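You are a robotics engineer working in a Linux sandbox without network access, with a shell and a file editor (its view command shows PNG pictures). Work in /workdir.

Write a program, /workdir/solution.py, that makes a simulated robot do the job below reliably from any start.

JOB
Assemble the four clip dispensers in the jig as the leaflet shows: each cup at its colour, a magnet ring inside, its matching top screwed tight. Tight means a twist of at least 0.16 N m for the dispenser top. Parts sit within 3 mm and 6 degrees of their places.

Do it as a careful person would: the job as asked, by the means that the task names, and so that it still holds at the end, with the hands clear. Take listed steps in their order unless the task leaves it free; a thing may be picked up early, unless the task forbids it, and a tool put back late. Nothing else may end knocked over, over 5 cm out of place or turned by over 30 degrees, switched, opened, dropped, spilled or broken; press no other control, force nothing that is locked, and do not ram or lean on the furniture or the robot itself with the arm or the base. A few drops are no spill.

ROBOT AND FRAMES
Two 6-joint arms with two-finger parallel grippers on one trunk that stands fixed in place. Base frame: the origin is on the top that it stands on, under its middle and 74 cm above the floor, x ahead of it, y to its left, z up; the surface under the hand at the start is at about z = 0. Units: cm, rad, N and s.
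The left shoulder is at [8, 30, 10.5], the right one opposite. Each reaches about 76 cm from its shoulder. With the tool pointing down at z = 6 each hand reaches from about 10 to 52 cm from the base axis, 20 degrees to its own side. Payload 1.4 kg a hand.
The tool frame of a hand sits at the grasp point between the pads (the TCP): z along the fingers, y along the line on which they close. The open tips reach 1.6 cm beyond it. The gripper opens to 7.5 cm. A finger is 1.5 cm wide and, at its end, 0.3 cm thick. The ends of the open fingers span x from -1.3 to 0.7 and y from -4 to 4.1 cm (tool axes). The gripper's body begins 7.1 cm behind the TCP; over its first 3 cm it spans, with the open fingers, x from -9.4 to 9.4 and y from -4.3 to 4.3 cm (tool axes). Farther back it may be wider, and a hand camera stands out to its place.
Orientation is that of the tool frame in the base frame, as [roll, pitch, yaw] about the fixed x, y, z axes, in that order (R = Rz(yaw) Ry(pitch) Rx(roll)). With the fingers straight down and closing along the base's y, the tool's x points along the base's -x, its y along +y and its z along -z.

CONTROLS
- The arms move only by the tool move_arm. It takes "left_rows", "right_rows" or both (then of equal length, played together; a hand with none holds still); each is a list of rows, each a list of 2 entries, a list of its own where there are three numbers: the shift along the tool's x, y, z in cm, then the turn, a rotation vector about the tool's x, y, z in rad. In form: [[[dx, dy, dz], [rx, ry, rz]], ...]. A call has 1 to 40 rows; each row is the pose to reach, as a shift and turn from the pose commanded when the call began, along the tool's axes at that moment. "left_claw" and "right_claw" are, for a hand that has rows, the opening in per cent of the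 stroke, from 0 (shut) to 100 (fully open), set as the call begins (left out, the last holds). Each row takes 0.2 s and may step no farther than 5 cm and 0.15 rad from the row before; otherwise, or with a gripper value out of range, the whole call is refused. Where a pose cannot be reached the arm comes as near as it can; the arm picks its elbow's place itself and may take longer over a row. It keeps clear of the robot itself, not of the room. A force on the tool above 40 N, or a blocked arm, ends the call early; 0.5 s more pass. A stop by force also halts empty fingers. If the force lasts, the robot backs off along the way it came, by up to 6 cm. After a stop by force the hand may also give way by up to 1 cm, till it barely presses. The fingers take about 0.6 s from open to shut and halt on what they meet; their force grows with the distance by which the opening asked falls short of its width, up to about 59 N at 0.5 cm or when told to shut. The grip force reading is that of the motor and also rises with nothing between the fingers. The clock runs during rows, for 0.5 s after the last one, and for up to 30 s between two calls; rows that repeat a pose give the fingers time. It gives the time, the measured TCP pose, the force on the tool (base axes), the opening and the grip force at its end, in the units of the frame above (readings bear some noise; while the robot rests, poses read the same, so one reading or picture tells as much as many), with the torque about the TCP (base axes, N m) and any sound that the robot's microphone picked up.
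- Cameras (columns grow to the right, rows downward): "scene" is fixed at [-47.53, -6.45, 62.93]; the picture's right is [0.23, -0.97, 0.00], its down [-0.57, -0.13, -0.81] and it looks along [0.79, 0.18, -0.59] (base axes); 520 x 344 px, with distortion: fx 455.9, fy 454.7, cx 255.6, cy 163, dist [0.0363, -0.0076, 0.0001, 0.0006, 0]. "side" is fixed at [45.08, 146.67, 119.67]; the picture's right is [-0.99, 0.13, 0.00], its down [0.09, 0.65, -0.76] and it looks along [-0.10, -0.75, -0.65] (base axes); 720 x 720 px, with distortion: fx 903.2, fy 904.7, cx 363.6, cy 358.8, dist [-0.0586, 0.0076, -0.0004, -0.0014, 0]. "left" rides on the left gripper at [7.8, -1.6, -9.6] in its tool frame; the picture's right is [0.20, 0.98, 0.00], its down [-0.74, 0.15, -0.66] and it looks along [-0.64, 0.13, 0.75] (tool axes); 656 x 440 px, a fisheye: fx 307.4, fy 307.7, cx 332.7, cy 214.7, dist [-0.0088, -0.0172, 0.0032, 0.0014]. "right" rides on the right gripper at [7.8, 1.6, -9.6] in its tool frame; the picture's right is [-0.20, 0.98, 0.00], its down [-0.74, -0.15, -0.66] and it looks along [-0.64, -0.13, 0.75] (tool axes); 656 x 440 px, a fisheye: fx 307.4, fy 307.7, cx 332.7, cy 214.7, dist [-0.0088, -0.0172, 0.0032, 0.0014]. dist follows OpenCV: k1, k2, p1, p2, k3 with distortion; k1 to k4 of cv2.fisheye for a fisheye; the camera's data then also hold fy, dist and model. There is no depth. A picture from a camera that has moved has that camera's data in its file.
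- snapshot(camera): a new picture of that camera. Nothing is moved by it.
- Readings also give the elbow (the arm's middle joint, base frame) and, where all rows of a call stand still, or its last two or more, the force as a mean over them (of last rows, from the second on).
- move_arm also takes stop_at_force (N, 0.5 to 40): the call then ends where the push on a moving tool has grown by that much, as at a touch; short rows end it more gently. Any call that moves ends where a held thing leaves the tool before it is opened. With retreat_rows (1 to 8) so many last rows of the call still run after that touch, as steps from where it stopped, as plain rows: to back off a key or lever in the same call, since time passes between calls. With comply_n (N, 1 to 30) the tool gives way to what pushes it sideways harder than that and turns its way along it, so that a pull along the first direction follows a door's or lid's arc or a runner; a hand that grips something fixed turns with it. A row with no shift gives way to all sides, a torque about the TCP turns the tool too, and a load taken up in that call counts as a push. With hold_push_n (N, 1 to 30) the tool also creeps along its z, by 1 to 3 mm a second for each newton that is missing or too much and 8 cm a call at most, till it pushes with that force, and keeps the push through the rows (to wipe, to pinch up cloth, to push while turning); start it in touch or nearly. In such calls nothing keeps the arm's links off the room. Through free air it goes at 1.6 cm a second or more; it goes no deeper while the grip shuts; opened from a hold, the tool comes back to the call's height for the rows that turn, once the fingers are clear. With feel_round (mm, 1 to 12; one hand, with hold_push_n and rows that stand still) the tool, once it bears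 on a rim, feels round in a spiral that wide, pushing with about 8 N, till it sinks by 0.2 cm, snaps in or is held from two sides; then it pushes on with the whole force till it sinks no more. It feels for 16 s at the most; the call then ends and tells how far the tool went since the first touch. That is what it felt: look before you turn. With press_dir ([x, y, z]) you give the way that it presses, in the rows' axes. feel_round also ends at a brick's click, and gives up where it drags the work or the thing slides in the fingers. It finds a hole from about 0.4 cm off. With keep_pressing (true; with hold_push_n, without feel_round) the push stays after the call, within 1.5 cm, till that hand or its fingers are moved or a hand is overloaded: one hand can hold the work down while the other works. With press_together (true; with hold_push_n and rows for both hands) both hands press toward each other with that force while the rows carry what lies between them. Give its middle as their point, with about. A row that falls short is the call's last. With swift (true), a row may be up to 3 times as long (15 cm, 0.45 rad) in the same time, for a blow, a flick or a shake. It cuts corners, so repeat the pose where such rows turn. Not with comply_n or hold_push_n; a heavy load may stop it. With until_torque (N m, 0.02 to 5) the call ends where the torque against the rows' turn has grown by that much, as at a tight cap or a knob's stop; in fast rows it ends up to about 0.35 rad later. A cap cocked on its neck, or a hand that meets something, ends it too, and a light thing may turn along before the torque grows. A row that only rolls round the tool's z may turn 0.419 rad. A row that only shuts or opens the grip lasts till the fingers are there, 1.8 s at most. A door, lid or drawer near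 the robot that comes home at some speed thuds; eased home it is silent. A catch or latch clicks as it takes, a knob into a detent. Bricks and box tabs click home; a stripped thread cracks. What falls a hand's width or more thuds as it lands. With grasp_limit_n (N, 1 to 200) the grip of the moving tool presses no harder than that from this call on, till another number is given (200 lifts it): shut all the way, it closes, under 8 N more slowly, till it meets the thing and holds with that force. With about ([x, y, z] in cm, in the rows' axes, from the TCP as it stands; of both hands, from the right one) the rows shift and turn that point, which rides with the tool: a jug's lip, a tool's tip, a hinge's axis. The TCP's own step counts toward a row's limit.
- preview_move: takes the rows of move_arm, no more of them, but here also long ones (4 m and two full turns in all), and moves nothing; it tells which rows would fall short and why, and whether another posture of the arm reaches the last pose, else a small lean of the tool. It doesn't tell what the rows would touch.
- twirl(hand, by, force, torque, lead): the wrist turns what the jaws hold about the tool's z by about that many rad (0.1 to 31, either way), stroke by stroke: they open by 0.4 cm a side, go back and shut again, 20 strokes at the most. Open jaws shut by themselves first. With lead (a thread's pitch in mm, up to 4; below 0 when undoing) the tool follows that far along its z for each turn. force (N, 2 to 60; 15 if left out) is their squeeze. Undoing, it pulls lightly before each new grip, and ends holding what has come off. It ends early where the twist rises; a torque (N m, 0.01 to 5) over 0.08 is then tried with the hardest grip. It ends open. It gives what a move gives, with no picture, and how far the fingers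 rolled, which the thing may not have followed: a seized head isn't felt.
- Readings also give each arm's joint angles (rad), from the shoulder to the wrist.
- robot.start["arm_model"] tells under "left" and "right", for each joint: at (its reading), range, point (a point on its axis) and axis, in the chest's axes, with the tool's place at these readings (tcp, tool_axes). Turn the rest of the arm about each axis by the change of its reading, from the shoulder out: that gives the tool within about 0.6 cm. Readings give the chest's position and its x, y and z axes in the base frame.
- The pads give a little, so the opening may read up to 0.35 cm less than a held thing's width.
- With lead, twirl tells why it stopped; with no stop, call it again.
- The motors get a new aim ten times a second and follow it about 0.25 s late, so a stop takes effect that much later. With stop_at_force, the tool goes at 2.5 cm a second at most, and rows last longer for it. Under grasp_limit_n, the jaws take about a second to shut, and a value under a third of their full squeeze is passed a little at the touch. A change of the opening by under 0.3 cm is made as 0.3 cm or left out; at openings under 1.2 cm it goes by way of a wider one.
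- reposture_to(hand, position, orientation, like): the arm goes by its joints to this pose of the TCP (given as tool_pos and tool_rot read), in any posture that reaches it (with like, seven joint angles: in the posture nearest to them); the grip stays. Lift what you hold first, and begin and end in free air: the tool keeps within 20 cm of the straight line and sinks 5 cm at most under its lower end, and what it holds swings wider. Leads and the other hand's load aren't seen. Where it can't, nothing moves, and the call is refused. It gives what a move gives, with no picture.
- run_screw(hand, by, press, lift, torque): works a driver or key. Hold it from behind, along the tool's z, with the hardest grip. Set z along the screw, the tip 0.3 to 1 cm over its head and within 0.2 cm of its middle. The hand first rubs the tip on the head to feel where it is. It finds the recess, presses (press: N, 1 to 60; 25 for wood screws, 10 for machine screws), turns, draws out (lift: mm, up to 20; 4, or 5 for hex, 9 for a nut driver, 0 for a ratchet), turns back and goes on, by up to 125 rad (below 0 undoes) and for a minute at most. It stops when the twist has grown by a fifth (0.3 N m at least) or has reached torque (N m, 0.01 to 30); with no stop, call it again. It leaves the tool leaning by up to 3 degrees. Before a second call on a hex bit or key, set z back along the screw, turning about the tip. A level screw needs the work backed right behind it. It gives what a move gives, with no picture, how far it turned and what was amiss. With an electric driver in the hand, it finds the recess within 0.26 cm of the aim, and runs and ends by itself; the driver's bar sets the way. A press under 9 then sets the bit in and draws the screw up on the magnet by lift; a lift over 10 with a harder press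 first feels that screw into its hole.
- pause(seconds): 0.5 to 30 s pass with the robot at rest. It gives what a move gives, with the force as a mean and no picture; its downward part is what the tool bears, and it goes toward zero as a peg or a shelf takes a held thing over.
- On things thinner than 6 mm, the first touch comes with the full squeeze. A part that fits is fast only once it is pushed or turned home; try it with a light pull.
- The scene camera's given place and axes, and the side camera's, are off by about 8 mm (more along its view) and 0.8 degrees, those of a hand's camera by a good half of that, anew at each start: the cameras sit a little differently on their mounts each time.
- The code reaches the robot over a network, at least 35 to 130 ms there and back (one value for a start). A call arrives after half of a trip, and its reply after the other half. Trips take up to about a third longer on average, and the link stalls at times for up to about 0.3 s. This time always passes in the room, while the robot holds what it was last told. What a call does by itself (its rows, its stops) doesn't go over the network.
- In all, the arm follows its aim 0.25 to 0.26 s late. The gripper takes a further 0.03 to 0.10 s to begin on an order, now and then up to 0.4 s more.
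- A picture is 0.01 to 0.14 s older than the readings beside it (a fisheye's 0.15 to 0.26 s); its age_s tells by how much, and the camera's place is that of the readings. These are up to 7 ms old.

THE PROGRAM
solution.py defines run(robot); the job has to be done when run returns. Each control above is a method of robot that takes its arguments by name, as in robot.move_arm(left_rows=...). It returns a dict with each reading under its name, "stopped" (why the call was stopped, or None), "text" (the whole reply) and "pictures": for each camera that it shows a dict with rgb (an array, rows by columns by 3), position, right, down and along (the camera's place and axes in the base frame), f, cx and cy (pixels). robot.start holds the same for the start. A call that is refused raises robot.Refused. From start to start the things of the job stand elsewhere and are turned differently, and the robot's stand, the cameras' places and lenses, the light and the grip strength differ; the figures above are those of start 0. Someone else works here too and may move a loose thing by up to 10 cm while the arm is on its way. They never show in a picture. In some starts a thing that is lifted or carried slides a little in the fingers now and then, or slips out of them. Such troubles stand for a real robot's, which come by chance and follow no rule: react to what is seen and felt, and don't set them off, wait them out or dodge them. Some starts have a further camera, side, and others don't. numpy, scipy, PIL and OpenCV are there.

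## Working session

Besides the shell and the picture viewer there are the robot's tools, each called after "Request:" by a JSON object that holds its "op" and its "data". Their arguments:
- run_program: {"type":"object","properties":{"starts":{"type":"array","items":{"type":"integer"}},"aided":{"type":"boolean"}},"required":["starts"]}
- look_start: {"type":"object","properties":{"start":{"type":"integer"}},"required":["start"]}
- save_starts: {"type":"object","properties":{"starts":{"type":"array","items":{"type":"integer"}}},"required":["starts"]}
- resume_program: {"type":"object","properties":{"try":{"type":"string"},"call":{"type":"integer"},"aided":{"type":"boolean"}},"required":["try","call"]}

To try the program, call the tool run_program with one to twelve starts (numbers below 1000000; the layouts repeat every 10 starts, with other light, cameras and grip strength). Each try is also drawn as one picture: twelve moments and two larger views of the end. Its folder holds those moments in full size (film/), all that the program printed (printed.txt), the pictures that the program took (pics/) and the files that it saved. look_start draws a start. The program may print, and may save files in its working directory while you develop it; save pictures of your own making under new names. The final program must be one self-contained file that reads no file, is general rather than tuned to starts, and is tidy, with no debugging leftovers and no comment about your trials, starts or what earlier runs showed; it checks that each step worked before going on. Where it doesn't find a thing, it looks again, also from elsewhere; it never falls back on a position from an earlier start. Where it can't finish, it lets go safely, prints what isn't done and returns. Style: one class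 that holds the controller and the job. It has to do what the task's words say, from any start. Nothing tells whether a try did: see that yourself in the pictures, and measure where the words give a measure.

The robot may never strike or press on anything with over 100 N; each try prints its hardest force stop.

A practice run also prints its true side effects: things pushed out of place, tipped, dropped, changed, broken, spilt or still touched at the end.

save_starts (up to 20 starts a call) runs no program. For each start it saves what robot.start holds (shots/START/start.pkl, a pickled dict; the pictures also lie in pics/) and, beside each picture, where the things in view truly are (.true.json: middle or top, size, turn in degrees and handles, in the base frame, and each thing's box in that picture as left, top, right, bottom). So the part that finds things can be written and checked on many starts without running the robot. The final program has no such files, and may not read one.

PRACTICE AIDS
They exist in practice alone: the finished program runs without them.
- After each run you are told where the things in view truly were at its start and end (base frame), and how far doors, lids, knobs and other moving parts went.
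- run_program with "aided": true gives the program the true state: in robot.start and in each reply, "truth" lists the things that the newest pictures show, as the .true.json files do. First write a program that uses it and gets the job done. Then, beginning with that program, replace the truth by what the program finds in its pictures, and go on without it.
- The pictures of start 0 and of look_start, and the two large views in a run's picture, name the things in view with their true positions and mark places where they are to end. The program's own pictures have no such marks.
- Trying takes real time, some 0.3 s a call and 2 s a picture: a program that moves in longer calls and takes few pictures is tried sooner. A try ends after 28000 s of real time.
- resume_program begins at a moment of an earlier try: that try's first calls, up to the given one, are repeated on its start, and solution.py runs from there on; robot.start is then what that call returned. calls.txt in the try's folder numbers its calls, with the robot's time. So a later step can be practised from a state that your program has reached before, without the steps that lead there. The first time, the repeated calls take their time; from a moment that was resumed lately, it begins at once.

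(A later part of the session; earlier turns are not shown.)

```bash
cd /workdir && cat src/a_head.py
```

```text
"""Assemble four clip dispensers in a jig: cups, then magnet rings, then screw tops.

The arms are soft and their readings are a few degrees off, so every grasp and every
insertion is steered by the hand's camera: outlines of the jig and of the parts are fitted
to each picture, which gives the true pose of the hand, of the target and of what is held.
Lengths are in cm, angles in rad, poses are 4 x 4 matrices in the base frame.
"""
from contextlib import suppress
from itertools import islice, product
from types import SimpleNamespace as Record

import cv2
import numpy as np
from numpy.linalg import inv, norm
from scipy.ndimage import map_coordinates
from scipy.optimize import least_squares
from scipy.sparse.csgraph import dijkstra
from scipy.spatial.distance import cdist
from scipy.spatial.transform import Rotation

UP = np.array([0.0, 0.0, 1.0])
COLOURS = ("red", "blue", "green", "yellow")

# The jig: x runs along the pockets, y away from the bench's rear wall, toward the colour labels.
POCKETS = (13.5, 4.5, -4.5, -13.5)
PLATE_TOP, POCKET_FLOOR, POCKET_RIM = 0.8, 0.9, 2.0
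LABEL_Y, WALL_Y = 4.2, -38.4

# The parts, each with its origin in the middle of its underside.
PARTS = [*product(["cup"], COLOURS), ("ring", "black"), *product(["top"], COLOURS)]
HEIGHT = {"cup": 5.8, "ring": 0.95, "top": 1.9}
SHOULDER_HEIGHT, MOUTH = 4.5, 5.8
RING_SEAT, TOP_LOOSE, TOP_TIGHT = 5.4, 5.3, 4.8
RADIUS = {"cup": 2.27, "ring": 1.6, "top": 2.32}

# The leaflet's board, and its rows of four coloured drawings as (first spot, step).
BOARD_HALF, BOARD_LENGTH, BOARD_LEAN = 21.0, 30.5, np.radians(30)
BOARD_ROWS = (((9.25, 7.0), (2.82, 0.0)), ((-3.8, 9.0), (2.58, -0.56)),
              ((-3.85, 21.65), (2.6, -0.56)), ((-7.75, 13.3), (-2.85, 0.0)),
              ((-17.3, 8.95), (2.62, -0.55)))

# The hand. A finger's corners are (x, thickness, z) in the tool frame.
STROKE = 7.5
FINGERTIP = (0.68, 0.125, 1.5)
FINGER = np.array([(0.65, 0, 1.55), (-0.6, 0, 1.55), (0.65, 0.25, 1.55), (-0.6, 0.25, 1.55),
                   (0.85, 0, 0), (-1.6, 0, 0), (0.85, 0.35, 0), (-1.6, 0.35, 0),
                   (0.85, 0, -1.8), (-2.6, 0, -1.8), (0.85, 0.65, -1.8), (-2.6, 0.65, -1.8),
                   (0.85, 0, -3.6), (-3.7, 0, -3.6), (0.85, 1.5, -3.6), (-3.7, 1.5, -3.6),
                   (0.85, 0, -5.5), (-5.0, 0, -5.5), (0.85, 2.35, -5.5), (-5.0, 2.35, -5.5),
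                   (0.85, 0, -7.2), (-7.5, 0, -7.2), (0.85, 2.35, -7.2), (-7.5, 2.35, -7.2),
                   (0.85, 0, -7.3), (-9.3, 0, -7.3), (0.85, 2.35, -7.3), (-9.3, 2.35, -7.3)])
BODY = np.array([(x, y, -8.8, 1.9) for x in (-7.6, -4.4, -1.2) for y in (-2.8, 0, 2.8)]
                + [(-4.4, 0, z, 3.5) for z in (-12, -16, -20, -24)] + [(3, 0, -11.5, 1.8)])

# The arm's six joints among its readings, and how far friction makes each trail its aim.
JOINTS = [0, 1, 3, 4, 5, 6]
SHOULDER, WRIST, ROLL = 1, [3, 4, 5], np.eye(6)[5]
LAG = np.radians([[0.33, 0.3, 0.75, 0.65, 0.65, 0.6], [0.4, 0.3, 0.75, 0.6, 0.7, 0.65]])
LAG_PER_REACH = np.radians([[0, 0.032, 0.015, 0, 0, 0], [0, 0.02, 0, 0, 0, 0]])

# A hold puts the point of the pads at (x, z) of the tool against this height and width of the part.
# Beside each kind's own hold, a far cup can be held high up, across its faces or its corners.
FAR_HOLDS = ["faces", "corners"]
PAD_POINT = {"cup": (-0.3, 0.0), "ring": (-0.05, 1.3), "top": (-0.15, 1.0), "faces": (0, 0), "corners": (0, 0)}
GRIP_HEIGHT = {"cup": 3.7, "ring": 0.65, "top": 1.05, "faces": 4.6, "corners": 4.6}
GRIP_WIDTH = {"cup": 4.54, "ring": 3.2, "top": 4.64, "faces": 4.54, "corners": 6.2}
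DEPTH_PLAY = {"cup": 1.2, "ring": 0.3, "top": 0.6}
GRIP_FORCE = {"cup": 30, "ring": 40, "top": 40}

# Parts are assembled with the fingers swung forward a little, which eases the reach.
WORK_TILT = 0.12
# A part that cannot be taken so is first taken some other way and relayed to a better place.
RELAY_TILTS = WORK_TILT + 0.13 * np.arange(-7, 8)
RELAY_COST, FAR_COST = 2.5, 4.0
# A part may be let go with these leans; it settles at the nearest quarter turn.
RELEASE_LEANS = (0, 0.17, 0.35, np.pi / 2, np.pi / 2 + 0.15, np.pi)
# Held at more than these slants to the fingers, it needs one or two relays more to stand upright.
SLANT_STAGES = np.array([1.15, 2.52])

# Screwing: the wrist's roll each way, the push as a depth of command, and torques in N m.
ROLL_RANGE, PRESS = 1.78, 1.0
SEAT_TORQUE, TIGHT_TORQUE = 0.15, 0.42
LEAST_TURN, BRISK_TURN, MOST_TURN = np.radians([340, 425, 800])

# The job is given up after so many actions that complete no step.
PATIENCE = 36

# Places to look from and to rest at, as (position, yaw, tilt).
LOOKOUTS = {"left": (((31, 19, 17), -0.5, 0.12), ((40, 26, 14), -0.6, 0.12), ((21, 7, 15), -1.1, 0.1),
                     ((42, 33, 16), 0.1, 0.3), ((20, 22, 16), -0.6, 0.1), ((28, 34, 16), 0.2, 0.1),
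                     ((54, 32, 14), 0, 0.5), ((14, 12, 14), -1.4, 0), ((44, 42, 14), 0.5, 0.4),
                     ((50, 22, 14), -0.1, 0.4), ((24, 38, 14), 0.9, 0), ((23, 29, 15), 1.8, 0),
                     ((15, -7, 14), -1.8, 0.1), ((62, 34, 13), -0.2, 0.7)),
            "right": (((24, -24, 15), 0.2, 0), ((15, -12, 16), 1.2, 0), ((20, -2, 16), 0.4, 0.1),
                      ((22, -10, 15), 0.5, 0.1), ((20, 4, 16), 0.2, 0.1))}
RESTS = {"left": ((28, 36, 16), 0.2, 0.1), "right": ((18, -38, 16), -0.3, 0.15)}

# Doubts: standard deviations of a pose's shift and turn, and of an edge's place in pixels.
EDGE_BIAS = 1.0
FIXED = np.full(6, 1e-5)
LOST = np.array([1.5, 1.5, 1.5, 0.04, 0.04, 0.04])
IN_POCKET = np.array([0.1, 0.1, 0.01, 1e-4, 1e-4, 1e-4])
ON_CUP = np.array([0.15, 0.15, 0.2, 1e-4, 1e-4, 1e-4])
DRIFT = np.array([0.25, 0.25, 0.25, 0.01, 0.01, 0.01])
IN_HAND = np.array([0.4, 0.1, 0.4, 0.02, 0.15, 0.02])
LYING = {"cup": np.array([1, 1, 0.02, 1e-3, 1e-3, 0.5]),
         "ring": np.array([1, 1, 0.02, 1e-3, 1e-3, 1e-4]),
         "top": np.array([1, 1, 0.02, 1e-3, 1e-3, 1e-4])}
TUMBLED = np.array([1, 1, 0.1, 0.03, 0.03, 0.5])
PROPPED = np.array([0.7, 0.7, 0.7, 0.25, 0.25, 0.25])

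# A fallen part is looked for at these (lean, spin about its axis), on supports of these heights.
FALLEN_TURNS = {"cup": [*product((0, 25, 60, 90, 135, 180), [0]), (90, 30), (90, -30)],
                "ring": [*product((0, 28, 58, 90), [0])],
                "top": [*product((0, 28, 58, 90, 122, 152, 180), [0])]}
FALLEN_FLOORS = {"cup": (0, 1.5), "ring": (0, 1.5, 6), "top": (0, 1.5, 6)}


class Trouble(Exception):
    """A step did not work out."""


def altered(record, **changes):
    return Record(**{**vars(record), **changes})


# ---------------------------------------------------------------------------- geometry

def pose(position=(0, 0, 0), turn=(0, 0, 0)):
    """The pose with this position and this rotation vector."""
    result = np.eye(4)
    result[:3, :3] = cv2.Rodrigues(np.asarray(turn, float))[0]
    result[:3, 3] = position
    return result


def frame_of(axes, position):
    left, _, right = np.linalg.svd(np.transpose(axes))
    result = pose(position)
    result[:3, :3] = left @ right
    return result


def upright(x, y, z, yaw=0.0):
    return pose((x, y, z), (0, 0, yaw))


def tool_pose(position, yaw, tilt=0.0):
    """Fingers down, camera behind them when facing yaw, fingers swung forward by tilt."""
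    return upright(*position, yaw) @ pose(turn=(0, np.pi - tilt, 0))


def turn_of(rotation):
    """The rotation vector of a matrix that turns by less than half a turn."""
    axis = 0.5 * np.array([rotation[2, 1] - rotation[1, 2], rotation[0, 2] - rotation[2, 0],
                           rotation[1, 0] - rotation[0, 1]])
    size = norm(axis)
    return axis * np.arctan2(size, 0.5 * (np.trace(rotation[:3, :3]) - 1)) / max(size, 1e-12)


def difference(goal, start):
    """Shift and turn from start to goal, along the base's axes."""
    return np.r_[goal[:3, 3] - start[:3, 3], turn_of(goal[:3, :3] @ start[:3, :3].T)]


def nudged(start, step):
    """The pose shifted by step[:3] and turned about its origin by step[3:], in base axes."""
    result = pose(turn=step[3:]) @ start
    result[:3, 3] = start[:3, 3] + step[:3]
    return result


def raised(start, height):
    return pose((0, 0, height)) @ start


def carried(frame, points):
    return np.asarray(points, float) @ frame[:3, :3].T + frame[:3, 3]


def yaw_of(frame):
    """The heading of a thing or of a tool, from its y axis."""
    return np.arctan2(-frame[0, 1], frame[1, 1])


def lean_of(frame):
    return np.arccos(np.clip(frame[2, 2], -1, 1))


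def slant_of(seat):
    """How far the fingers are swung forward from the axis of a part that has this pose in the tool's frame."""
    return np.arctan2(-seat[0, 2], -seat[2, 2])


def apart(one, other):
    return norm(one[:2, 3] - other[:2, 3])


def wrapped(angle, period=2 * np.pi):
    return (angle + period / 2) % period - period / 2


def backed(tool, distance):
    return tool @ pose((0, 0, -distance))


def rows_to(goals, start):
    """Poses as the rows of a call that begins at start."""
    steps = [inv(start) @ goal for goal in goals]
    return [[step[:3, 3].tolist(), Rotation.from_matrix(step[:3, :3]).as_rotvec().tolist()] for step in steps]


def eased(length, pace):
    """Shares of a way, a row each, that begin and end slowly and never step beyond pace."""
    count = int(1.3 * length / pace) + 4
    return (1 - np.cos(np.pi * np.arange(1, count + 1) / count)) / 2


def box_distance(points, low, high):
    beyond = np.maximum(np.subtract(low, points), np.subtract(points, high))
    return norm(np.maximum(beyond, 0), axis=1) + np.minimum(beyond.max(axis=1), 0)


def post_distance(points, radius, height):
    flat = np.c_[norm(points[:, :2], axis=1), points[:, 2]]
    return box_distance(flat, (-radius, 0), (radius, height))


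def part_distance(part, points):
    points = carried(inv(part.pose), points)
    radius, height = RADIUS[part.kind], HEIGHT[part.kind]
    if part.kind == "cup":
        return np.minimum(box_distance(points, (-radius, -radius, 0), (radius, radius, SHOULDER_HEIGHT)),
                          post_distance(points, 1.9, height))
    return post_distance(points, radius, height)


def jig_distance(jig, points):
    points = carried(inv(jig), points)
    walls = [box_distance(points, (x - 3.15, -3.15, -1), (x + 3.15, 3.15, POCKET_RIM)) for x in POCKETS]
    return np.min(walls + [box_distance(points, (-19.5, -3.8, -1), (19.5, 5.2, PLATE_TOP))], axis=0)


def board_distance(board, points):
    """The leaflet with its rear support, as a wedge."""
    x, y, z = carried(inv(board), points).T
    face = np.max([z * np.sin(BOARD_LEAN) - y * np.cos(BOARD_LEAN), -y, y - 19.5 + 0.13 * z,
                   z - BOARD_LENGTH * np.cos(BOARD_LEAN)], axis=0)
    return box_distance(np.c_[x, face], (-BOARD_HALF, -99), (BOARD_HALF, 0))


def trunk_distance(points):
    """The camera pole on its foot, and the two arms' pedestals."""
    pole = points + np.outer(np.maximum(points[:, 2] - 10, 0), (0.3, 0, 0))
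    pedestal = np.c_[points[:, 0] - 6, abs(points[:, 1]) - 30, points[:, 2]]
    return np.min([post_distance(points, 5, 5), post_distance(points, 3.5, 10),
                   post_distance(pole, 2.2, 99), post_distance(pedestal, 5.7, 14),
                   box_distance(pedestal, (-3.5, -10, -1), (3.5, 10, 1))], axis=0)


# ---------------------------------------------------------------------------- outlines

def circle(radius, count):
    angles = np.arange(count) * 2 * np.pi / count
    normals = np.c_[np.cos(angles), np.sin(angles), np.zeros(count)]
    return radius * normals, normals


def segment(start, end, count):
    """Points on a straight edge that has the solid on its left."""
    points = np.c_[np.linspace(start, end, count), np.zeros(count)]
    normal = np.cross(points[-1] - points[0], UP)
    return points, np.tile(normal / norm(normal), (count, 1))


def rectangle(x0, x1, y0, y1, along, across, corner=0.25):
    sides = (segment((x0 + corner, y0), (x1 - corner, y0), along),
             segment((x1, y0 + corner), (x1, y1 - corner), across),
             segment((x1 - corner, y1), (x0 + corner, y1), along),
             segment((x0, y1 - corner), (x0, y0 + corner), across))
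    return tuple(np.vstack(part) for part in zip(*sides))


def rounded_square(half, radius):
    normals = carried(upright(0, 0, 0, np.pi / 16), circle(1, 16)[1])
    return np.sign(normals) * (half - radius) + radius * normals, normals


def samples(points, sides, faces, tint, sure=True, depth=0.0):
    """Points on edges, each between two faces with these normals; depth is a hole's, over its width."""
    count = len(points)
    return Record(points=points, sides=sides, faces=np.broadcast_to(faces, points.shape),
                  tint=np.full(count, tint, object), sure=np.full(count, sure), depth=np.full(count, depth))


def prism(shape, low, high, tint, sure=(True, True)):
    """Both rims of an upright prism. One that is not sure may be missed on its far side, behind clear plastic."""
    points, normals = shape
    return joined([samples(points + low * UP, normals, -UP, tint, sure[0]),
                   samples(points + high * UP, normals, UP, tint, sure[1])])


def flanks(shape, heights, tint):
    """The upright edges between the facets of a convex prism."""
    points, normals = shape
    before, after = (normals + np.roll(normals, shift, axis=0) for shift in (1, -1))
    return joined([samples(points + height * UP, before, after, tint) for height in heights])


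def hole(radius, count, low, high, tint):
    points, normals = circle(radius, count)
    return joined([samples(points + height * UP, -normals, face, tint, depth=(high - low) / (2 * radius))
                   for height, face in ((low, -UP), (high, UP))])


def joined(prisms):
    return Record(**{key: np.concatenate([getattr(part, key) for part in prisms]) for key in vars(prisms[0])})


def portion(outline, chosen):
    return Record(**{key: values[chosen] for key, values in vars(outline).items()})


def band_outline(tint):
    return joined([prism(circle(1.87, 36), 5.25, 5.75, tint, (False, True)),
                   flanks(circle(1.87, 36), [5.5], tint)])


def neck_outline(tint):
    return joined([band_outline(tint), hole(1.62, 24, 5.38, 5.7, tint)])


def eye_outline(count):
    """The hole through a ring, whose shape shows how the ring leans."""
    return hole(0.97, count, 0.0, 0.9, "black")


def part_outline(kind, tint):
    if kind == "cup":
        foot = rectangle(-2.25, 2.25, -2.25, 2.25, 16, 16, 0.35)
        return joined([prism(foot, 0.06, 1.25, tint, (True, False)), neck_outline(tint),
                       flanks(rounded_square(2.265, 0.15), np.linspace(0.25, 1.05, 5), tint)])
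    if kind == "ring":
        return joined([prism(circle(1.6, 36), 0.06, 0.85, tint), eye_outline(18),
                       flanks(circle(1.6, 36), [0.3, 0.6], tint)])
    return joined([prism(circle(2.29, 44), 0.0, 1.8, tint), hole(0.98, 18, 1.66, 1.77, tint),
                   flanks(circle(2.29, 44), [0.4, 0.9, 1.4], tint)])
< truncated lines 348-451 >
... cv2.dilate(painted, np.ones((5, 5), np.uint8))


def hidden_mask(picture, mount, width):
    """Where the hand's own fingers and body, or the edge of the lens, hide the view."""
    rows, columns = picture["rgb"].shape[:2]
    mask = np.ones((rows, columns), np.uint8)
    cv2.circle(mask, (round(picture["cx"]), round(picture["cy"])), columns // 2 - 8, 0, -1)
    mask[:3] = mask[-3:] = 1
    solids = [finger[k:k + 8] for finger in finger_points(width) for k in range(0, len(FINGER) - 4, 4)]
    solids += [[(x, y + dy, z) for x in (0.8, -7) for dy in (0, 2) for z in (-6.1, -10)]
               for y in range(-6, 6, 2)]
    return covered(mask, picture, mount, solids)


def silhouette(view, camera, frame, outline):
    """The samples of an outline that bound it in the picture, with their pixels and directions."""
    toward = (inv(frame) @ camera)[:3, 3] - outline.points
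    to_side, to_face = ((toward * normals).sum(axis=1) for normals in (outline.sides, outline.faces))
    open_to_view = abs(to_side * to_face) >= outline.depth * (toward[:, :2] ** 2).sum(axis=1)
    rim = portion(altered(outline, sure=outline.sure | (to_side > 0)), (to_side * to_face < 0) & open_to_view)
    pixels, ahead, beyond = (project(view.picture, camera, carried(frame, rim.points + 0.01 * step))
                             for step in (0, np.cross(rim.faces, rim.sides), rim.sides + rim.faces))
    along = (ahead - pixels) / (norm(ahead - pixels, axis=1, keepdims=True) + 1e-12)
    across = along[:, ::-1] * (1, -1)
    across *= np.sign(((beyond - pixels) * across).sum(axis=1, keepdims=True))
    return altered(rim, pixels=pixels, along=along, across=across)


def find_edges(view, camera, frame, outline, reach):
    """Search across an outline's silhouette, up to reach pixels, for the picture's edges."""
    whole = silhouette(view, camera, frame, outline)
    rim = portion(whole, sampled(view.hidden, whole.pixels, outside=1) == 0)
    points, pixels, along, across, tint = rim.points, rim.pixels, rim.along, rim.across, rim.tint
    steps = np.arange(-reach - 1.5, reach + 1.6, 0.5)
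    offsets, found = np.zeros(len(points)), np.zeros(len(points), bool)
    for name in set(tint):
        chosen = tint == name
        line = pixels[chosen, None] + across[chosen, None] * steps[:, None]
        strip = line + np.array([-1, 0, 1])[:, None, None, None] * along[chosen, None]
        tinted, light = (sampled(view.slopes[key], strip, 1).mean(axis=0) for key in (name, "black"))
        drop = tinted[:, :-4] - tinted[:, 4:] + 0.5 * abs(light[:, :-4] - light[:, 4:])
        before, here, after = drop[:, :-2], drop[:, 1:-1], drop[:, 2:]
        inner = sampled(view.masks[name], line)
        usable = ((here >= before) & (here > after) & (here > 11)
                  & (inner[:, :-6] | inner[:, 1:-5] > 0)
                  & (sampled(view.hidden, line[:, 3:-3], outside=1) == 0))
        merit = usable * here * (1 - 0.5 * (steps[3:-3] / (reach + 0.5)) ** 2)
        best = np.arange(len(line)), merit.argmax(axis=1)
        bend = np.minimum(before[best] - 2 * here[best] + after[best], -1e-6)
        offsets[chosen] = steps[3:-3][best[1]] + np.clip(0.25 * (before[best] - after[best]) / bend, -0.5, 0.5)
        found[chosen] = usable[best]
    return Record(points=points[found], pixels=(pixels + across * offsets[:, None])[found],
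                  across=across[found], sure=rim.sure[found], visible=rim.sure.sum(),
                  share=rim.sure.sum() / max(1, whole.sure.sum()))


def fit_outlines(view, bodies, camera_doubt, reaches, expected=None):
    """Move the view's camera and the bodies, each within its doubt, till the outlines fit.

    A doubt holds six standard deviations (shift and turn, base axes); the camera's are about
    the TCP, and about the expected tool pose if one is given. Blur may bloat or shrink each
    outline as a whole, which is left out of the fit. Sets each body's pose, its numbers of
    visible and of fitting edge samples, and their shares; returns the tool's pose.
    """
    poses = [view.tool] + [body.pose for body in bodies]
    priors = poses if expected is None else [expected] + poses[1:]
    stiffness = np.concatenate([camera_doubt] + [body.doubt for body in bodies]) ** -2.0
    for reach in reaches:
        edges = [find_edges(view, poses[0] @ view.mount, frame, body.outline, reach)
                 for body, frame in zip(bodies, poses[1:])]
        for tolerance in (reach / 2, reach / 3, reach / 5):
            hessian = np.diag(stiffness)
            gradient = stiffness * np.concatenate([difference(*pair) for pair in zip(poses, priors)])
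            for index, (body, edge) in enumerate(zip(bodies, edges), 1):
                points = carried(poses[index], edge.points)
                probes = points + np.vstack([np.zeros(3), 1e-3 * np.eye(3)])[:, None]
                gaps = ((project(view.picture, poses[0] @ view.mount, probes) - edge.pixels)
                        * edge.across).sum(axis=-1)
                slope = (gaps[1:] - gaps[0]).T / 1e-3
                jacobian = np.hstack([-slope, -np.cross(points - poses[0][:3, 3], slope),
                                      slope, np.cross(points - poses[index][:3, 3], slope)])
                weights = 1 / (tolerance ** 2 + gaps[0] ** 2)
                unknowns = np.r_[0:6, 6 * index:6 * index + 6]
                bloat = weights @ jacobian / (weights.sum() + EDGE_BIAS ** -2)
                weighted = weights[:, None] * (jacobian - bloat)
                hessian[np.ix_(unknowns, unknowns)] += weighted.T @ jacobian
                gradient[unknowns] += weighted.T @ gaps[0]
                body.hits = int((edge.sure & (abs(gaps[0]) < np.maximum(0.06 * norm(slope, axis=1), 1))).sum())
                body.match, body.share, body.visible = body.hits / max(edge.visible, 1), edge.share, edge.visible
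            steps = -np.linalg.solve(hessian, gradient).reshape(-1, 6)
            poses = [nudged(*pair) for pair in zip(poses, steps)]
    for body, frame in zip(bodies, poses[1:]):
        body.pose = frame
    return poses[0]


def find_fingertips(pictures):
    """The pixels of both open fingertips, which stay dark while the background changes."""
    image = np.max([picture["rgb"][..., 0] for picture in pictures], axis=0).astype(np.float32)
    dark = (image < 0.45 * np.percentile(image, 80)).astype(np.uint8)
    labels = cv2.connectedComponents(cv2.morphologyEx(dark, cv2.MORPH_OPEN, np.ones((3, 3))))[1]
    middle = image.shape[1] // 2
    rows, columns = np.nonzero(labels == np.bincount(labels[-30:, middle - 60:middle + 60].ravel())[1:].argmax() + 1)
    tips = []
    for side in (-1, 1):
        finger = abs(columns - middle - side * 90) < 70
        row = rows[finger].min()
        column = round(columns[finger & (rows < row + 3)].mean())
        patch = image[row - 8:row + 9, column - 8:column + 9]
        limit = (np.median(patch[:5]) + np.percentile(patch[-5:], 15)) / 2
        fine = (cv2.resize(patch, None, fx=8, fy=8, interpolation=cv2.INTER_CUBIC) < limit).astype(np.uint8)
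        parts = cv2.connectedComponents(fine)[1]
        v, u = np.nonzero(parts == np.bincount(parts[-8:].ravel())[1:].argmax() + 1)
        tips.append((column - 8.5 + (u[v < v.min() + 24].mean() + 0.5) / 8, row - 8.5 + (v.min() + 0.5) / 8))
    return np.array(tips)


def find_labels(view):
    """The jig's four labels in the picture, as (colour, pixel), in the order of its pockets."""
    camera = view.tool @ view.mount
    labels = []
    for colour in COLOURS:
        parts, stats, centres = cv2.connectedComponentsWithStats(view.masks[colour] & (1 - view.hidden))[1:]
        options = []
        for index in np.nonzero(stats[1:, cv2.CC_STAT_AREA] > 80)[0] + 1:
            blob = (parts == index).astype(np.uint8)
            border = cv2.dilate(blob, np.ones((7, 7))) > cv2.dilate(blob, np.ones((5, 5)))
            flat = on_level(view.picture, camera, np.argwhere(blob)[:, ::-1], PLATE_TOP)
            short, long = sorted(cv2.minAreaRect(flat[:, :2].astype(np.float32))[1])
            if view.masks["wood"][border].mean() > 0.6 and 0.8 < short < 2.5 and 3 < long < 6.5:
                options.append((abs(long - 4.4) + abs(short - 1.4), colour, centres[index]))
        if not options:
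            return None
        labels.append(min(options, key=lambda option: option[0])[1:])
    places = on_level(view.picture, camera, [pixel for _, pixel in labels], PLATE_TOP)
    axis = np.linalg.svd(places - places.mean(axis=0))[2][0]
    beside = [project(view.picture, camera, places + side * 4 * np.cross(UP, axis)) for side in (-1, 1)]
    wood = [sampled(view.masks["wood"], pixels).sum() for pixels in beside]
    along = places @ axis * (1 if wood[0] > wood[1] else -1)
    if wood[0] == wood[1] or abs(np.diff(np.sort(along)) - 9).max() > 2.5:
        return None
    return [labels[index] for index in np.argsort(-along)]


def candidates(view, kind, tint, centre, span):
    """Places within span of centre where a level cut through the picture looks like the part."""
    cell = 0.15
    axis = np.arange(-span - 3, span + 3, cell)
    x, y = np.meshgrid(centre[0] + axis, centre[1] + axis)
    distance = np.hypot(*np.mgrid[-21:22, -21:22]) * cell
    cuts = {"cup": ((5.5, 1.62, 1.9, 0.8), (5.5, 2.3, 2.7, -0.35), (5.5, 0, 1.2, -0.15), (1.1, 1.3, 2.2, 0.45)),
            "ring": ((0.8, 1.1, 1.5, 1.1), (0.8, 2.0, 2.4, -0.8), (0.5, 0, 0.6, -0.3)),
            "top": ((1.75, 1.2, 2.1, 1.1), (1.75, 2.7, 3.1, -0.6), (1.75, 0, 0.7, -0.4))}[kind]
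    camera = view.tool @ view.mount
    score = np.zeros(x.shape, np.float32)
    for height, inner, outer, weight in cuts:
        pixels = project(view.picture, camera, np.dstack([x, y, np.full_like(x, height)]))
        seen = sampled(1 - view.hidden, pixels).astype(np.float32)
        band = ((distance >= inner) & (distance <= outer)).astype(np.float32)
        band /= band.sum()
        score += (weight * cv2.filter2D(seen * sampled(view.masks[tint], pixels), -1, band)
                  / np.maximum(cv2.filter2D(seen, -1, band), 0.6))
    peaks = (score == cv2.dilate(score, np.ones((15, 15)))) & (score > 0.45)
    ranked = np.argsort(-score[peaks])[:8]
    return np.c_[x[peaks], y[peaks]][ranked]


def fallen_candidates(view, kind, tint, pixel):
    """The part in those poses, however tilted or propped up, that best explain a patch at this pixel."""
    camera, part = view.tool @ view.mount, new_part(kind, tint, np.eye(4))
    patch = cv2.GaussianBlur(view.masks[tint].astype(np.float32), (0, 0), 1.5)

    def slid_to_fit(frame):
        middle = middle_of(altered(part, pose=frame))
        frame = pose(on_level(view.picture, camera, pixel, middle[2]) - middle) @ frame
        rim = silhouette(view, camera, frame, part.outline)
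        span = np.clip((0.4 if kind == "cup" else 0.2) * np.ptp(rim.pixels, axis=0).max(), 3, 50)
        shifts = np.mgrid[-span:span:2.5, -span:span:2.5].reshape(2, -1).T
        inner, outer = (sampled(patch, (rim.pixels + side * rim.across)[rim.sure] + shifts[:, None])
                        for side in (-2, 2))
        scores = (inner - outer).mean(axis=1)
        here, there = on_level(view.picture, camera, [pixel, pixel + shifts[scores.argmax()]], middle[2])
        return scores.max(), pose(there - here) @ frame

    floors = [floor for floor in FALLEN_FLOORS[kind]
              if 8 < norm(on_level(view.picture, camera, pixel, floor + 2) - camera[:3, 3]) < 36]
    for (lean, spin), floor in product(FALLEN_TURNS[kind], floors):
        headings = np.radians(np.arange(0, 360 if lean % 180 else 90 if kind == "cup" else 1, 15))
        frames = [tipped(kind, upright(0, 0, floor, heading), np.radians(lean)) for heading in headings]
        score, frame = max((slid_to_fit(frame @ upright(0, 0, 0, np.radians(spin))) for frame in frames),
                           key=lambda trial: trial[0])
        propped = bool(floor or lean % 90 or spin)
        if score > 0.2:
            yield altered(part, pose=frame, propped=propped, doubt=PROPPED if propped else TUMBLED)


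def find_board(views, jig):
    """The leaflet's pose from its coloured drawings: origin mid-bottom, y toward its back."""
    spots = np.array([[np.add(first, np.multiply(step, k)) for first, step in BOARD_ROWS] for k in range(4)])
    spots = np.dstack([spots[..., 0], spots[..., 1] * np.sin(BOARD_LEAN), spots[..., 1] * np.cos(BOARD_LEAN)])
    nearness = [[np.exp(-cv2.distanceTransform(1 - (view.masks[colour] & (1 - view.hidden)), cv2.DIST_L2, 3) / 6)
                 for colour in COLOURS] for view in views]
    best = carried(jig, (0, -13, 0)) * (1, 1, 0) + (0, 0, yaw_of(jig) + np.pi)
    for span, swing, count in ((20, 0.6, 20), (2, 0.08, 5)):
        shifts = np.mgrid[-count:count + 1, -count:count + 1, :1].reshape(3, -1).T * span / count
        trials = []
        for yaw in best[2] + np.linspace(-swing, swing, count + 1):
            points = carried(upright(best[0], best[1], 0, yaw), spots) + shifts[:, None, None]
            total = 0
            for view, maps in zip(views, nearness):
                pixels = project(view.picture, view.tool @ view.mount, points)
                total = total + sum(sampled(maps[k], pixels[:, k]).sum(axis=1) for k in range(4))
            trials.append((total.max(), *(best[:2] + shifts[total.argmax(), :2]), yaw))
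        best = np.array(max(trials)[1:])
    return upright(best[0], best[1], 0, best[2])


# ---------------------------------------------------------------------------- kinematics

def chain(arm, angles, skew):
    """The tool's pose at these joint angles, and the frames of the links that carry the joints.

    skew displaces the last joint with the hand; it stands for all errors of the readings.
    """
    frame, links = np.eye(4), []
    for axis, point, angle in zip(arm.axes, arm.points, angles - arm.reference):
        links.append(frame @ skew if len(links) == 5 else frame)
        joint = pose(turn=axis * angle)
        joint[:3, 3] = point - joint[:3, :3] @ point
        frame = links[-1] @ joint
    return frame @ arm.tool, np.array(links)


def forward(arm, angles, skew=np.eye(4)):
    return chain(arm, angles, skew)[0]


def jacobian_of(arm, angles, skew):
    tool, links = chain(arm, angles, skew)
    axes = np.einsum("jik,jk->ji", links[:, :3, :3], arm.axes)
    points = np.einsum("jik,jk->ji", links[:, :3, :3], arm.points) + links[:, :3, 3]
    return tool, np.vstack([np.cross(axes, tool[:3, 3] - points).T, axes.T])


def inverse(arm, goal, seed, skew=np.eye(4)):
    """Joint angles near the seed that put the tool at the goal, or None."""
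    angles = np.array(seed, float)
    for _ in range(30):
        tool, jacobian = jacobian_of(arm, angles, skew)
        error = difference(goal, tool)
        if abs(error).max() < 1e-5:
            return angles
        step = np.linalg.lstsq(jacobian, error, rcond=None)[0]
        angles += step / max(1, abs(step).max() / 0.4)
    return None
```

```bash
cd /workdir && sed -n 1,300p src/c_job.py
```

```text
    # ------------------------------------------------------------------------ fine motion

    def correction(self, hand, goal, joints, twist):
        """Turns of these joints alone that best take the tool to the goal, and the error left."""
        tool, jacobian = jacobian_of(hand, hand.angles, hand.skew)
        error, steps = difference(goal, tool), np.zeros(6)
        weights = np.array([1, 1, 1, 1, 1, twist])
        steps[joints] = np.linalg.lstsq(jacobian[:, joints] * weights[:, None], error * weights, rcond=None)[0]
        return steps, error - jacobian @ steps

    def hover(self, hand, goal, gap):
        """The pose from which the shoulder alone lowers the tool by gap into the goal."""
        angles = self.posture(hand, goal, hand.angles)
        if angles is None:
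            raise Trouble(f"the {hand.name} arm does not reach")
        angles[SHOULDER] += gap / jacobian_of(hand, angles, hand.skew)[1][2, SHOULDER]
        return forward(hand, angles, hand.skew)

    def line_up(self, hand, sight, gap, tolerance):
        """Come to hover gap over the pose that sight() measures, and trim with the wrist."""
        goal = sight()
        for attempt in range(10):
            steps, rest = self.correction(hand, goal, [SHOULDER] + WRIST, 3)
            miss = self.correction(hand, goal, [SHOULDER], 0)[1]
            height = self.tool(hand)[2, 3] - goal[2, 3]
            trace(' line_up', attempt, 'miss', miss * DEG, 'h', height, 'rest tilt', deg(norm(rest[3:5])), deg(steps))  #D
            if norm(rest[3:5]) > 0.035 or norm(miss[:2]) > 0.9 or not 0.3 * gap < height < gap + 0.5:
                self.move(hand, self.hover(hand, goal, gap), 1.0)
            elif norm(miss[:2]) > tolerance * (1 + attempt / 8) or abs(miss[5]) > 0.02:
                steps[SHOULDER] = 0
                self.trim(hand, np.where(abs(steps) > 0.0015, steps, 0))
            else:
                return goal
            goal = sight()
        raise Trouble(f"the {hand.name} hand does not line up")

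    def sink(self, hand, height, relax=True):
        """Lower the tool to this height by the shoulder alone."""
        tool, jacobian = jacobian_of(hand, hand.angles, hand.skew)
        step = np.eye(6)[SHOULDER] * (height - tool[2, 3]) / jacobian[2, SHOULDER]
        self.follow(hand, [hand.angles + share * step for share in eased(abs(height - tool[2, 3]), 0.4)], relax)

    # ------------------------------------------------------------------------ picking

    def grasp_pose(self, part, yaw, tilt):
        """The tool's pose for taking a part, as near to this yaw and tilt as its shape and its support allow."""
        wish = inv(part.pose) @ tool_pose((0, 0, 0), yaw, tilt)
        yaw = yaw_of(wish)
        if part.kind == "cup":
            yaw -= wrapped(yaw - np.pi / 4 * (part.hold == "corners"), np.pi / 2)
        x, z = PAD_POINT[part.hold]
        tool = part.pose @ tool_pose(GRIP_HEIGHT[part.hold] * UP, yaw, slant_of(inv(wish))) @ pose((-x, 0, -z))
        floor = POCKET_FLOOR + MOUTH if part.kind == "ring" and part.pose[2, 3] > RING_SEAT else 0
        lowest = carried(tool, np.vstack(finger_points(open_for(part))))[:, 2].min()
        return raised(tool, max(0, floor + 0.15 - lowest))

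    def room_at(self, hand, tool, width, ignore):
        """The clearance at a pose and on the way down to it; -inf where the arm does not reach."""
        room, angles = np.inf, None
        for distance in (0, 2, 5):
            angles = (self.leaning if distance > 2 else self.posture)(hand, backed(tool, distance), angles)
            if angles is None:
                return -np.inf
            room = min(room, self.clearance(hand, angles, width, ignore))
        return room

    def grasps(self, hand, part, tilts):
        """Ways to take a part, each with a cost for its slant and twist, relays and like ones that failed."""
        bearing = self.bearing(hand, part.pose)
        # What has fallen onto the jig is in the way of the work, so it is taken first.
        urgency = 30 if jig_distance(self.jig.pose, [middle_of(part) * (1, 1, 0)])[0] < 1 else 0
        holds = [part.kind] + (FAR_HOLDS if part.kind == "cup" and lean_of(part.pose) < 0.1 else [])
        for hold, twist, tilt in product(holds, np.radians(np.arange(-105, 106, 15)), tilts):
            held = altered(part, hold=hold)
            tool = self.grasp_pose(held, bearing + twist, tilt)
            if abs(wrapped(yaw_of(tool) - bearing - twist)) > np.radians(7.5):
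                continue
            slant = slant_of(inv(tool) @ part.pose)
            relays = (hand is self.right or abs(slant - WORK_TILT) > 0.07) + 2 * np.sum(abs(slant) > SLANT_STAGES)
            gaps = [difference(tool, other) for name, other in self.tried if name == hand.name]
            cost = (3 * abs(slant - WORK_TILT) + 0.5 * abs(twist) + 6 * abs(tool[2, 1]) + RELAY_COST * relays
                    + sum(np.exp(-(norm(gap[:3]) / 3) ** 2 - (norm(gap[3:]) / 0.4) ** 2) for gap in gaps))
            yield Record(hand=hand, part=part, hold=hold, opening=open_for(held), tool=tool, yaw=yaw_of(tool),
                         tilt=tilt, cost=cost + FAR_COST * (hold in FAR_HOLDS) - urgency)

    def best_grasp(self, hands, parts, tilts):
        """The grasp that has the most room at the least cost, or None."""
        best = None
        pairs = [(hand, part) for hand, part in product(hands, parts) if hand.side * part.pose[1, 3] > -25]
        for grasp in sorted((grasp for pair in pairs for grasp in self.grasps(*pair, tilts)),
                            key=lambda grasp: grasp.cost):
            if best and best.cost <= grasp.cost:
                break
            grasp.room = self.room_at(grasp.hand, grasp.tool, grasp.opening, grasp.part.pose)
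            grasp.cost += 4 * max(1.2 - grasp.room, 0)
            if grasp.room > 0.1 and not (best and best.cost <= grasp.cost):
                grasp.cost += 5 * self.barred(grasp.hand, grasp.tool)
                best = best if best and best.cost <= grasp.cost else grasp
        return best

    def close_on(self, hand, part, yaw, tilt):
        """With the open fingers around a part: line them up, lower them and shut them."""
        def sight():
            self.look(hand)
            if not part.seen:
                raise Trouble(f"the {part.kind} is not between the fingers")
            return self.grasp_pose(part, yaw, tilt)

        goal = self.line_up(hand, sight, 0.8, 0.3 if part.hold == "cup" else 0.17)
        for _ in range(3):
            self.sink(hand, goal[2, 3])
            goal = sight()
            trace(' at grasp', difference(goal, self.tool(hand)) * DEG)  #D
            if abs(self.tool(hand)[2, 3] - goal[2, 3]) < (0.4 if part.hold == "cup" else 0.2):
                break
        self.shut(hand, part)

    def shut(self, hand, part):
        self.grip(hand, 0, grasp_limit_n=GRIP_FORCE[part.kind])
        trace(' closed', hand.width, self.reply[hand.name + '_gripper_force'])  #D
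        if not self.spans(hand, part):
            self.grip(hand, open_for(part))
            raise Trouble(f"the fingers missed the {part.kind}")

    def spans(self, hand, part):
        return abs(hand.width - GRIP_WIDTH[part.hold] + 0.1) < 0.45

    def seat_in_hand(self, hand, part):
        """The pose in the tool's frame of a part that the fingers have just centred."""
        seat = inv(self.tool(hand)) @ part.pose
        seat[1, 3] = 0
        turn = yaw_of(inv(seat))
        return seat @ upright(0, 0, 0, turn - (wrapped(turn, np.pi / 2) if part.hold == "corners" else 0))

    def take_up(self, hand, part):
        """Lift the gripped part a little and see how it sits."""
        self.forget(part)
        hand.held = altered(new_part(part.kind, part.tint, self.seat_in_hand(hand, part)), hold=part.hold)
        self.move(hand, backed(self.tool(hand), 1.6))
        self.look(hand)

    def pick(self, parts):
        """Take that one of these parts which is easiest to take, or else a part that hems them in."""
        hands = [hand for hand in (self.left, self.right) if hand.ready]
        neighbours = [other for other in self.loose
                      if other.kind != parts[0].kind and norm(middle_of(other) - middle_of(parts[0])) < 7.5]
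        grasp = self.best_grasp(hands, parts, RELAY_TILTS) or self.best_grasp(hands, neighbours, RELAY_TILTS)
        if grasp is None:
            self.missed_at = parts[0].pose
            self.forget(parts[0])
            raise Trouble(f"no {parts[0].kind} can be reached")
        hand, part, yaw, tilt = grasp.hand, grasp.part, grasp.yaw, grasp.tilt
        trace('PICK', hand.name, part.kind, part.tint, part.pose[:2, 3], 'yaw', deg(grasp.yaw), 'tilt', deg(grasp.tilt), 'room', grasp.room, 'cost', grasp.cost, grasp.hold)  #D
        self.missed_at = part.pose
        self.tried.append((hand.name, grasp.tool))
        self.make_way_for(hand)
        self.travel(hand, backed(grasp.tool, 5), grasp.opening)
        self.scan(self.look(hand))
        found = [other for other in self.loose if other.seen and alike(other, part)
                 and other.pose[:3, 2] @ part.pose[:3, 2] > 0.95]
        if not found:
            self.forget(part)
            raise Trouble(f"the {part.kind} is no longer where it was")
        part = found[0]
        part.hold = grasp.hold
        if lean_of(part.pose) > 0.1 or part.hold in FAR_HOLDS:
            # From close by, too little of such a part is seen to tell how it is turned.
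            part.doubt = np.r_[part.doubt[:3], FIXED[3:]]
        goal = self.grasp_pose(part, yaw, tilt)
        if self.room_at(hand, goal, open_for(part), part.pose) < min(grasp.room, 0.8) - 0.4:
            raise Trouble(f"something is in the way of the {part.kind}")
        self.move(hand, self.hover(hand, goal, 0.8))
        self.close_on(hand, part, yaw, tilt)
        self.take_up(hand, part)
        self.tried.clear()

    def let_go(self, hand):
        """Open the fingers a little and draw them back; returns the part, at its pose."""
        part, tool = hand.held, self.tool(hand)
        self.grip(hand, open_for(part))
        part.pose, hand.held = tool @ part.pose, None
        self.move(hand, backed(self.tool(hand), 4.5))
        return part

    # ------------------------------------------------------------------------ carrying

    def room_on_table(self, places):
        """How far these places on the table are from all that stands on it."""
        return np.min([part_distance(part, places) for part in self.parts()]
                      + [jig_distance(self.jig.pose, places), board_distance(self.board, places),
                         trunk_distance(places) - 4], axis=0)

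    def detour(self, hand, goal):
        """Places to pass on the way to the goal so that the load is mostly over bare table."""
        places = np.mgrid[:70, -50:70, :1].reshape(3, -1).T
        x, y, _ = carried(inv(self.jig.pose), places).T
        risk = np.clip((RADIUS[hand.held.kind] + 2.5 - self.room_on_table(places)) / 2, 0, 1)
        risk = np.maximum(risk, (y < 0) & (abs(x) < 22)).reshape(70, -1)

        def risk_at(spots):
            return map_coordinates(risk, [spots.real, spots.imag + 50], order=1, cval=1)

        # The arm swings about its shoulder, so legs are straight in the logarithm of the place.
        shoulder = hand.points[0] @ (1, 1j, 0)
        ends = np.array([frame[:2, 3] @ (1, 1j) for frame in (self.tool(hand) @ hand.held.pose, goal)])
        nodes = np.add.outer(np.log(np.arange(20, 45, 2.5)), 1j * hand.side * np.arange(-1.7, 1, 0.09)).ravel()
        nodes = np.r_[np.log(ends - shoulder), nodes[risk_at(shoulder + np.exp(nodes)) < 0.2]]
        legs = shoulder + np.exp(np.linspace(nodes[:, None], nodes, 24))
        costs = (abs(np.diff(legs, axis=0)) * (0.06 + risk_at((legs[1:] + legs[:-1]) / 2))).sum(axis=0)
        before = dijkstra(costs + 0.8, indices=0, return_predecessors=True)[1]
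        way = [before[1]]
        while way[0] != 0:
            way.insert(0, before[way[0]])
        return [(spot.real, spot.imag) for spot in shoulder + np.exp(nodes[way[1:]])]

    def carry_toward(self, hand, goal):
        """Bring the held part near the goal, low and over bare table, where a fall does no harm."""
        for x, y in self.detour(hand, goal):
            turn = self.bearing(hand, upright(x, y, 0)) - self.bearing(hand, goal)
            for height in (2.8, 4.8, 6.8, 8.8):
                tool = upright(x, y, height, turn) @ pose(-goal[:3, 3]) @ goal @ inv(hand.held.pose)
                angles = self.leaning(hand, tool)
                if angles is not None and self.clearance(hand, angles, hand.width) > 1.5:
                    trace(' via', x, y, height)  #D
                    self.travel(hand, tool)
                    self.look(hand)
                    break

    def spots(self, hand, lean):
        """Near places where the hand can leave its part at this lean, each with the room that it has there."""
        part, here = hand.held, self.tool(hand) @ hand.held.pose
        places = carried(self.jig.pose, [(x, y, 0) for x in range(-32, 31, 2) for y in range(-8, 23, 2)])
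        room = self.room_on_table(places)
        handy = abs(norm(places[:, :2] - self.left.points[0, :2], axis=1) - 31) < 11
        order = np.argsort(norm(places - here[:3, 3], axis=1) + 6 * np.maximum(6.5 - room, 0))
        for place, twist in product(places[order[((room > 3.5) & handy)[order]]],
                                    (0, wrapped(yaw_of(here) - self.bearing(hand, here)), -np.pi / 2, np.pi / 2)):
            spot = upright(*place, self.bearing(hand, pose(place)) + twist)
            tool = raised(tipped(part.kind, spot, lean), 0.5) @ inv(part.pose)
            gap = self.room_at(hand, tool, open_for(part), None)
            if gap > 0:
                yield spot, gap

    def free_spot(self, hand):
        """A pose to leave the held part in, as upright as may be and easy to take again, and how it settles."""
        part, slant = hand.held, slant_of(hand.held.pose)
        for lean in np.copysign(RELEASE_LEANS, slant):
            best, least = None, np.inf
            for spot, gap in islice(self.spots(hand, lean), 40 if abs(slant - lean) < 1.1 else 0):
                settled = new_part(part.kind, part.tint, tipped(part.kind, spot, lean - wrapped(lean, np.pi / 2)))
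                grasp = self.best_grasp([altered(self.left, held=None)], [settled],
                                        [WORK_TILT] if abs(lean) < 1 else RELAY_TILTS)
                if grasp and grasp.cost + 4 * max(1 - gap, 0) < least:
                    best, least = (tipped(part.kind, spot, lean), settled), grasp.cost + 4 * max(1 - gap, 0)
                if least < 0.8:
                    break
            if best:
                return best
        raise Trouble(f"there is no free place for the {part.kind}")

    def set_down(self, hand):
        """Leave the held part on the table, where the left hand can take it better."""
        spot, settled = self.free_spot(hand)
        trace('SET DOWN', spot[:2, 3], deg(yaw_of(spot)), 'lean', deg(lean_of(spot)), 'slant', deg(slant_of(hand.held.pose)))  #D
        self.carry_toward(hand, spot)
        self.travel(hand, raised(spot, 1.5) @ inv(hand.held.pose))
        self.look(hand)
        self.move(hand, raised(spot, -0.25) @ inv(hand.held.pose), 0.5)
        trace(' down', difference(self.tool(hand) @ hand.held.pose, spot) * DEG)  #D
        shift = difference(self.let_go(hand).pose, spot) * (1, 1, 0, 0, 0, 1)
        self.loose.append(altered(settled, pose=nudged(settled.pose, shift),
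                                  doubt=settled.doubt if lean_of(spot) < 1 else TUMBLED))
        self.look(hand)

    def suits_jig(self, hand):
        """Whether the held part sits in the fingers as its assembly needs."""
        part = hand.held
        due = inv(self.grasp_pose(altered(part, pose=np.eye(4)), 0, WORK_TILT))
        middle = GRIP_HEIGHT[part.kind] * UP
        across, _, depth = carried(part.pose, middle) - carried(due, middle)
        tilt = np.arccos(np.clip(part.pose[:3, 2] @ due[:3, 2], -1, 1))
        if abs(across) > 0.3 or abs(depth) > 0.3 or tilt > 0.06: trace(' suits', across, depth, deg(tilt))  #D
        return (hand is self.left and part.seen and part.hold == part.kind and tilt < 0.1
                and abs(across) < 0.8 and abs(depth) < DEPTH_PLAY[part.kind])

    def check_load(self, hand):
        if not self.suits_jig(hand):
            raise Trouble(f"the {hand.held.kind} has slid in the fingers")

    # ------------------------------------------------------------------------ assembling

    def pocket(self, slot):
        return self.jig.pose @ upright(POCKETS[slot], 0, POCKET_FLOOR, -np.pi / 2)

    def over_cup(self, slot, height, yaw):
        return upright(*self.placed["cup", slot].pose[:2, 3], POCKET_FLOOR + height, yaw)

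    def bring_over(self, hand, seat, height, twists):
        """Carry the held part over its seat, at the first twist that leaves the arm room; returns its yaw."""
```

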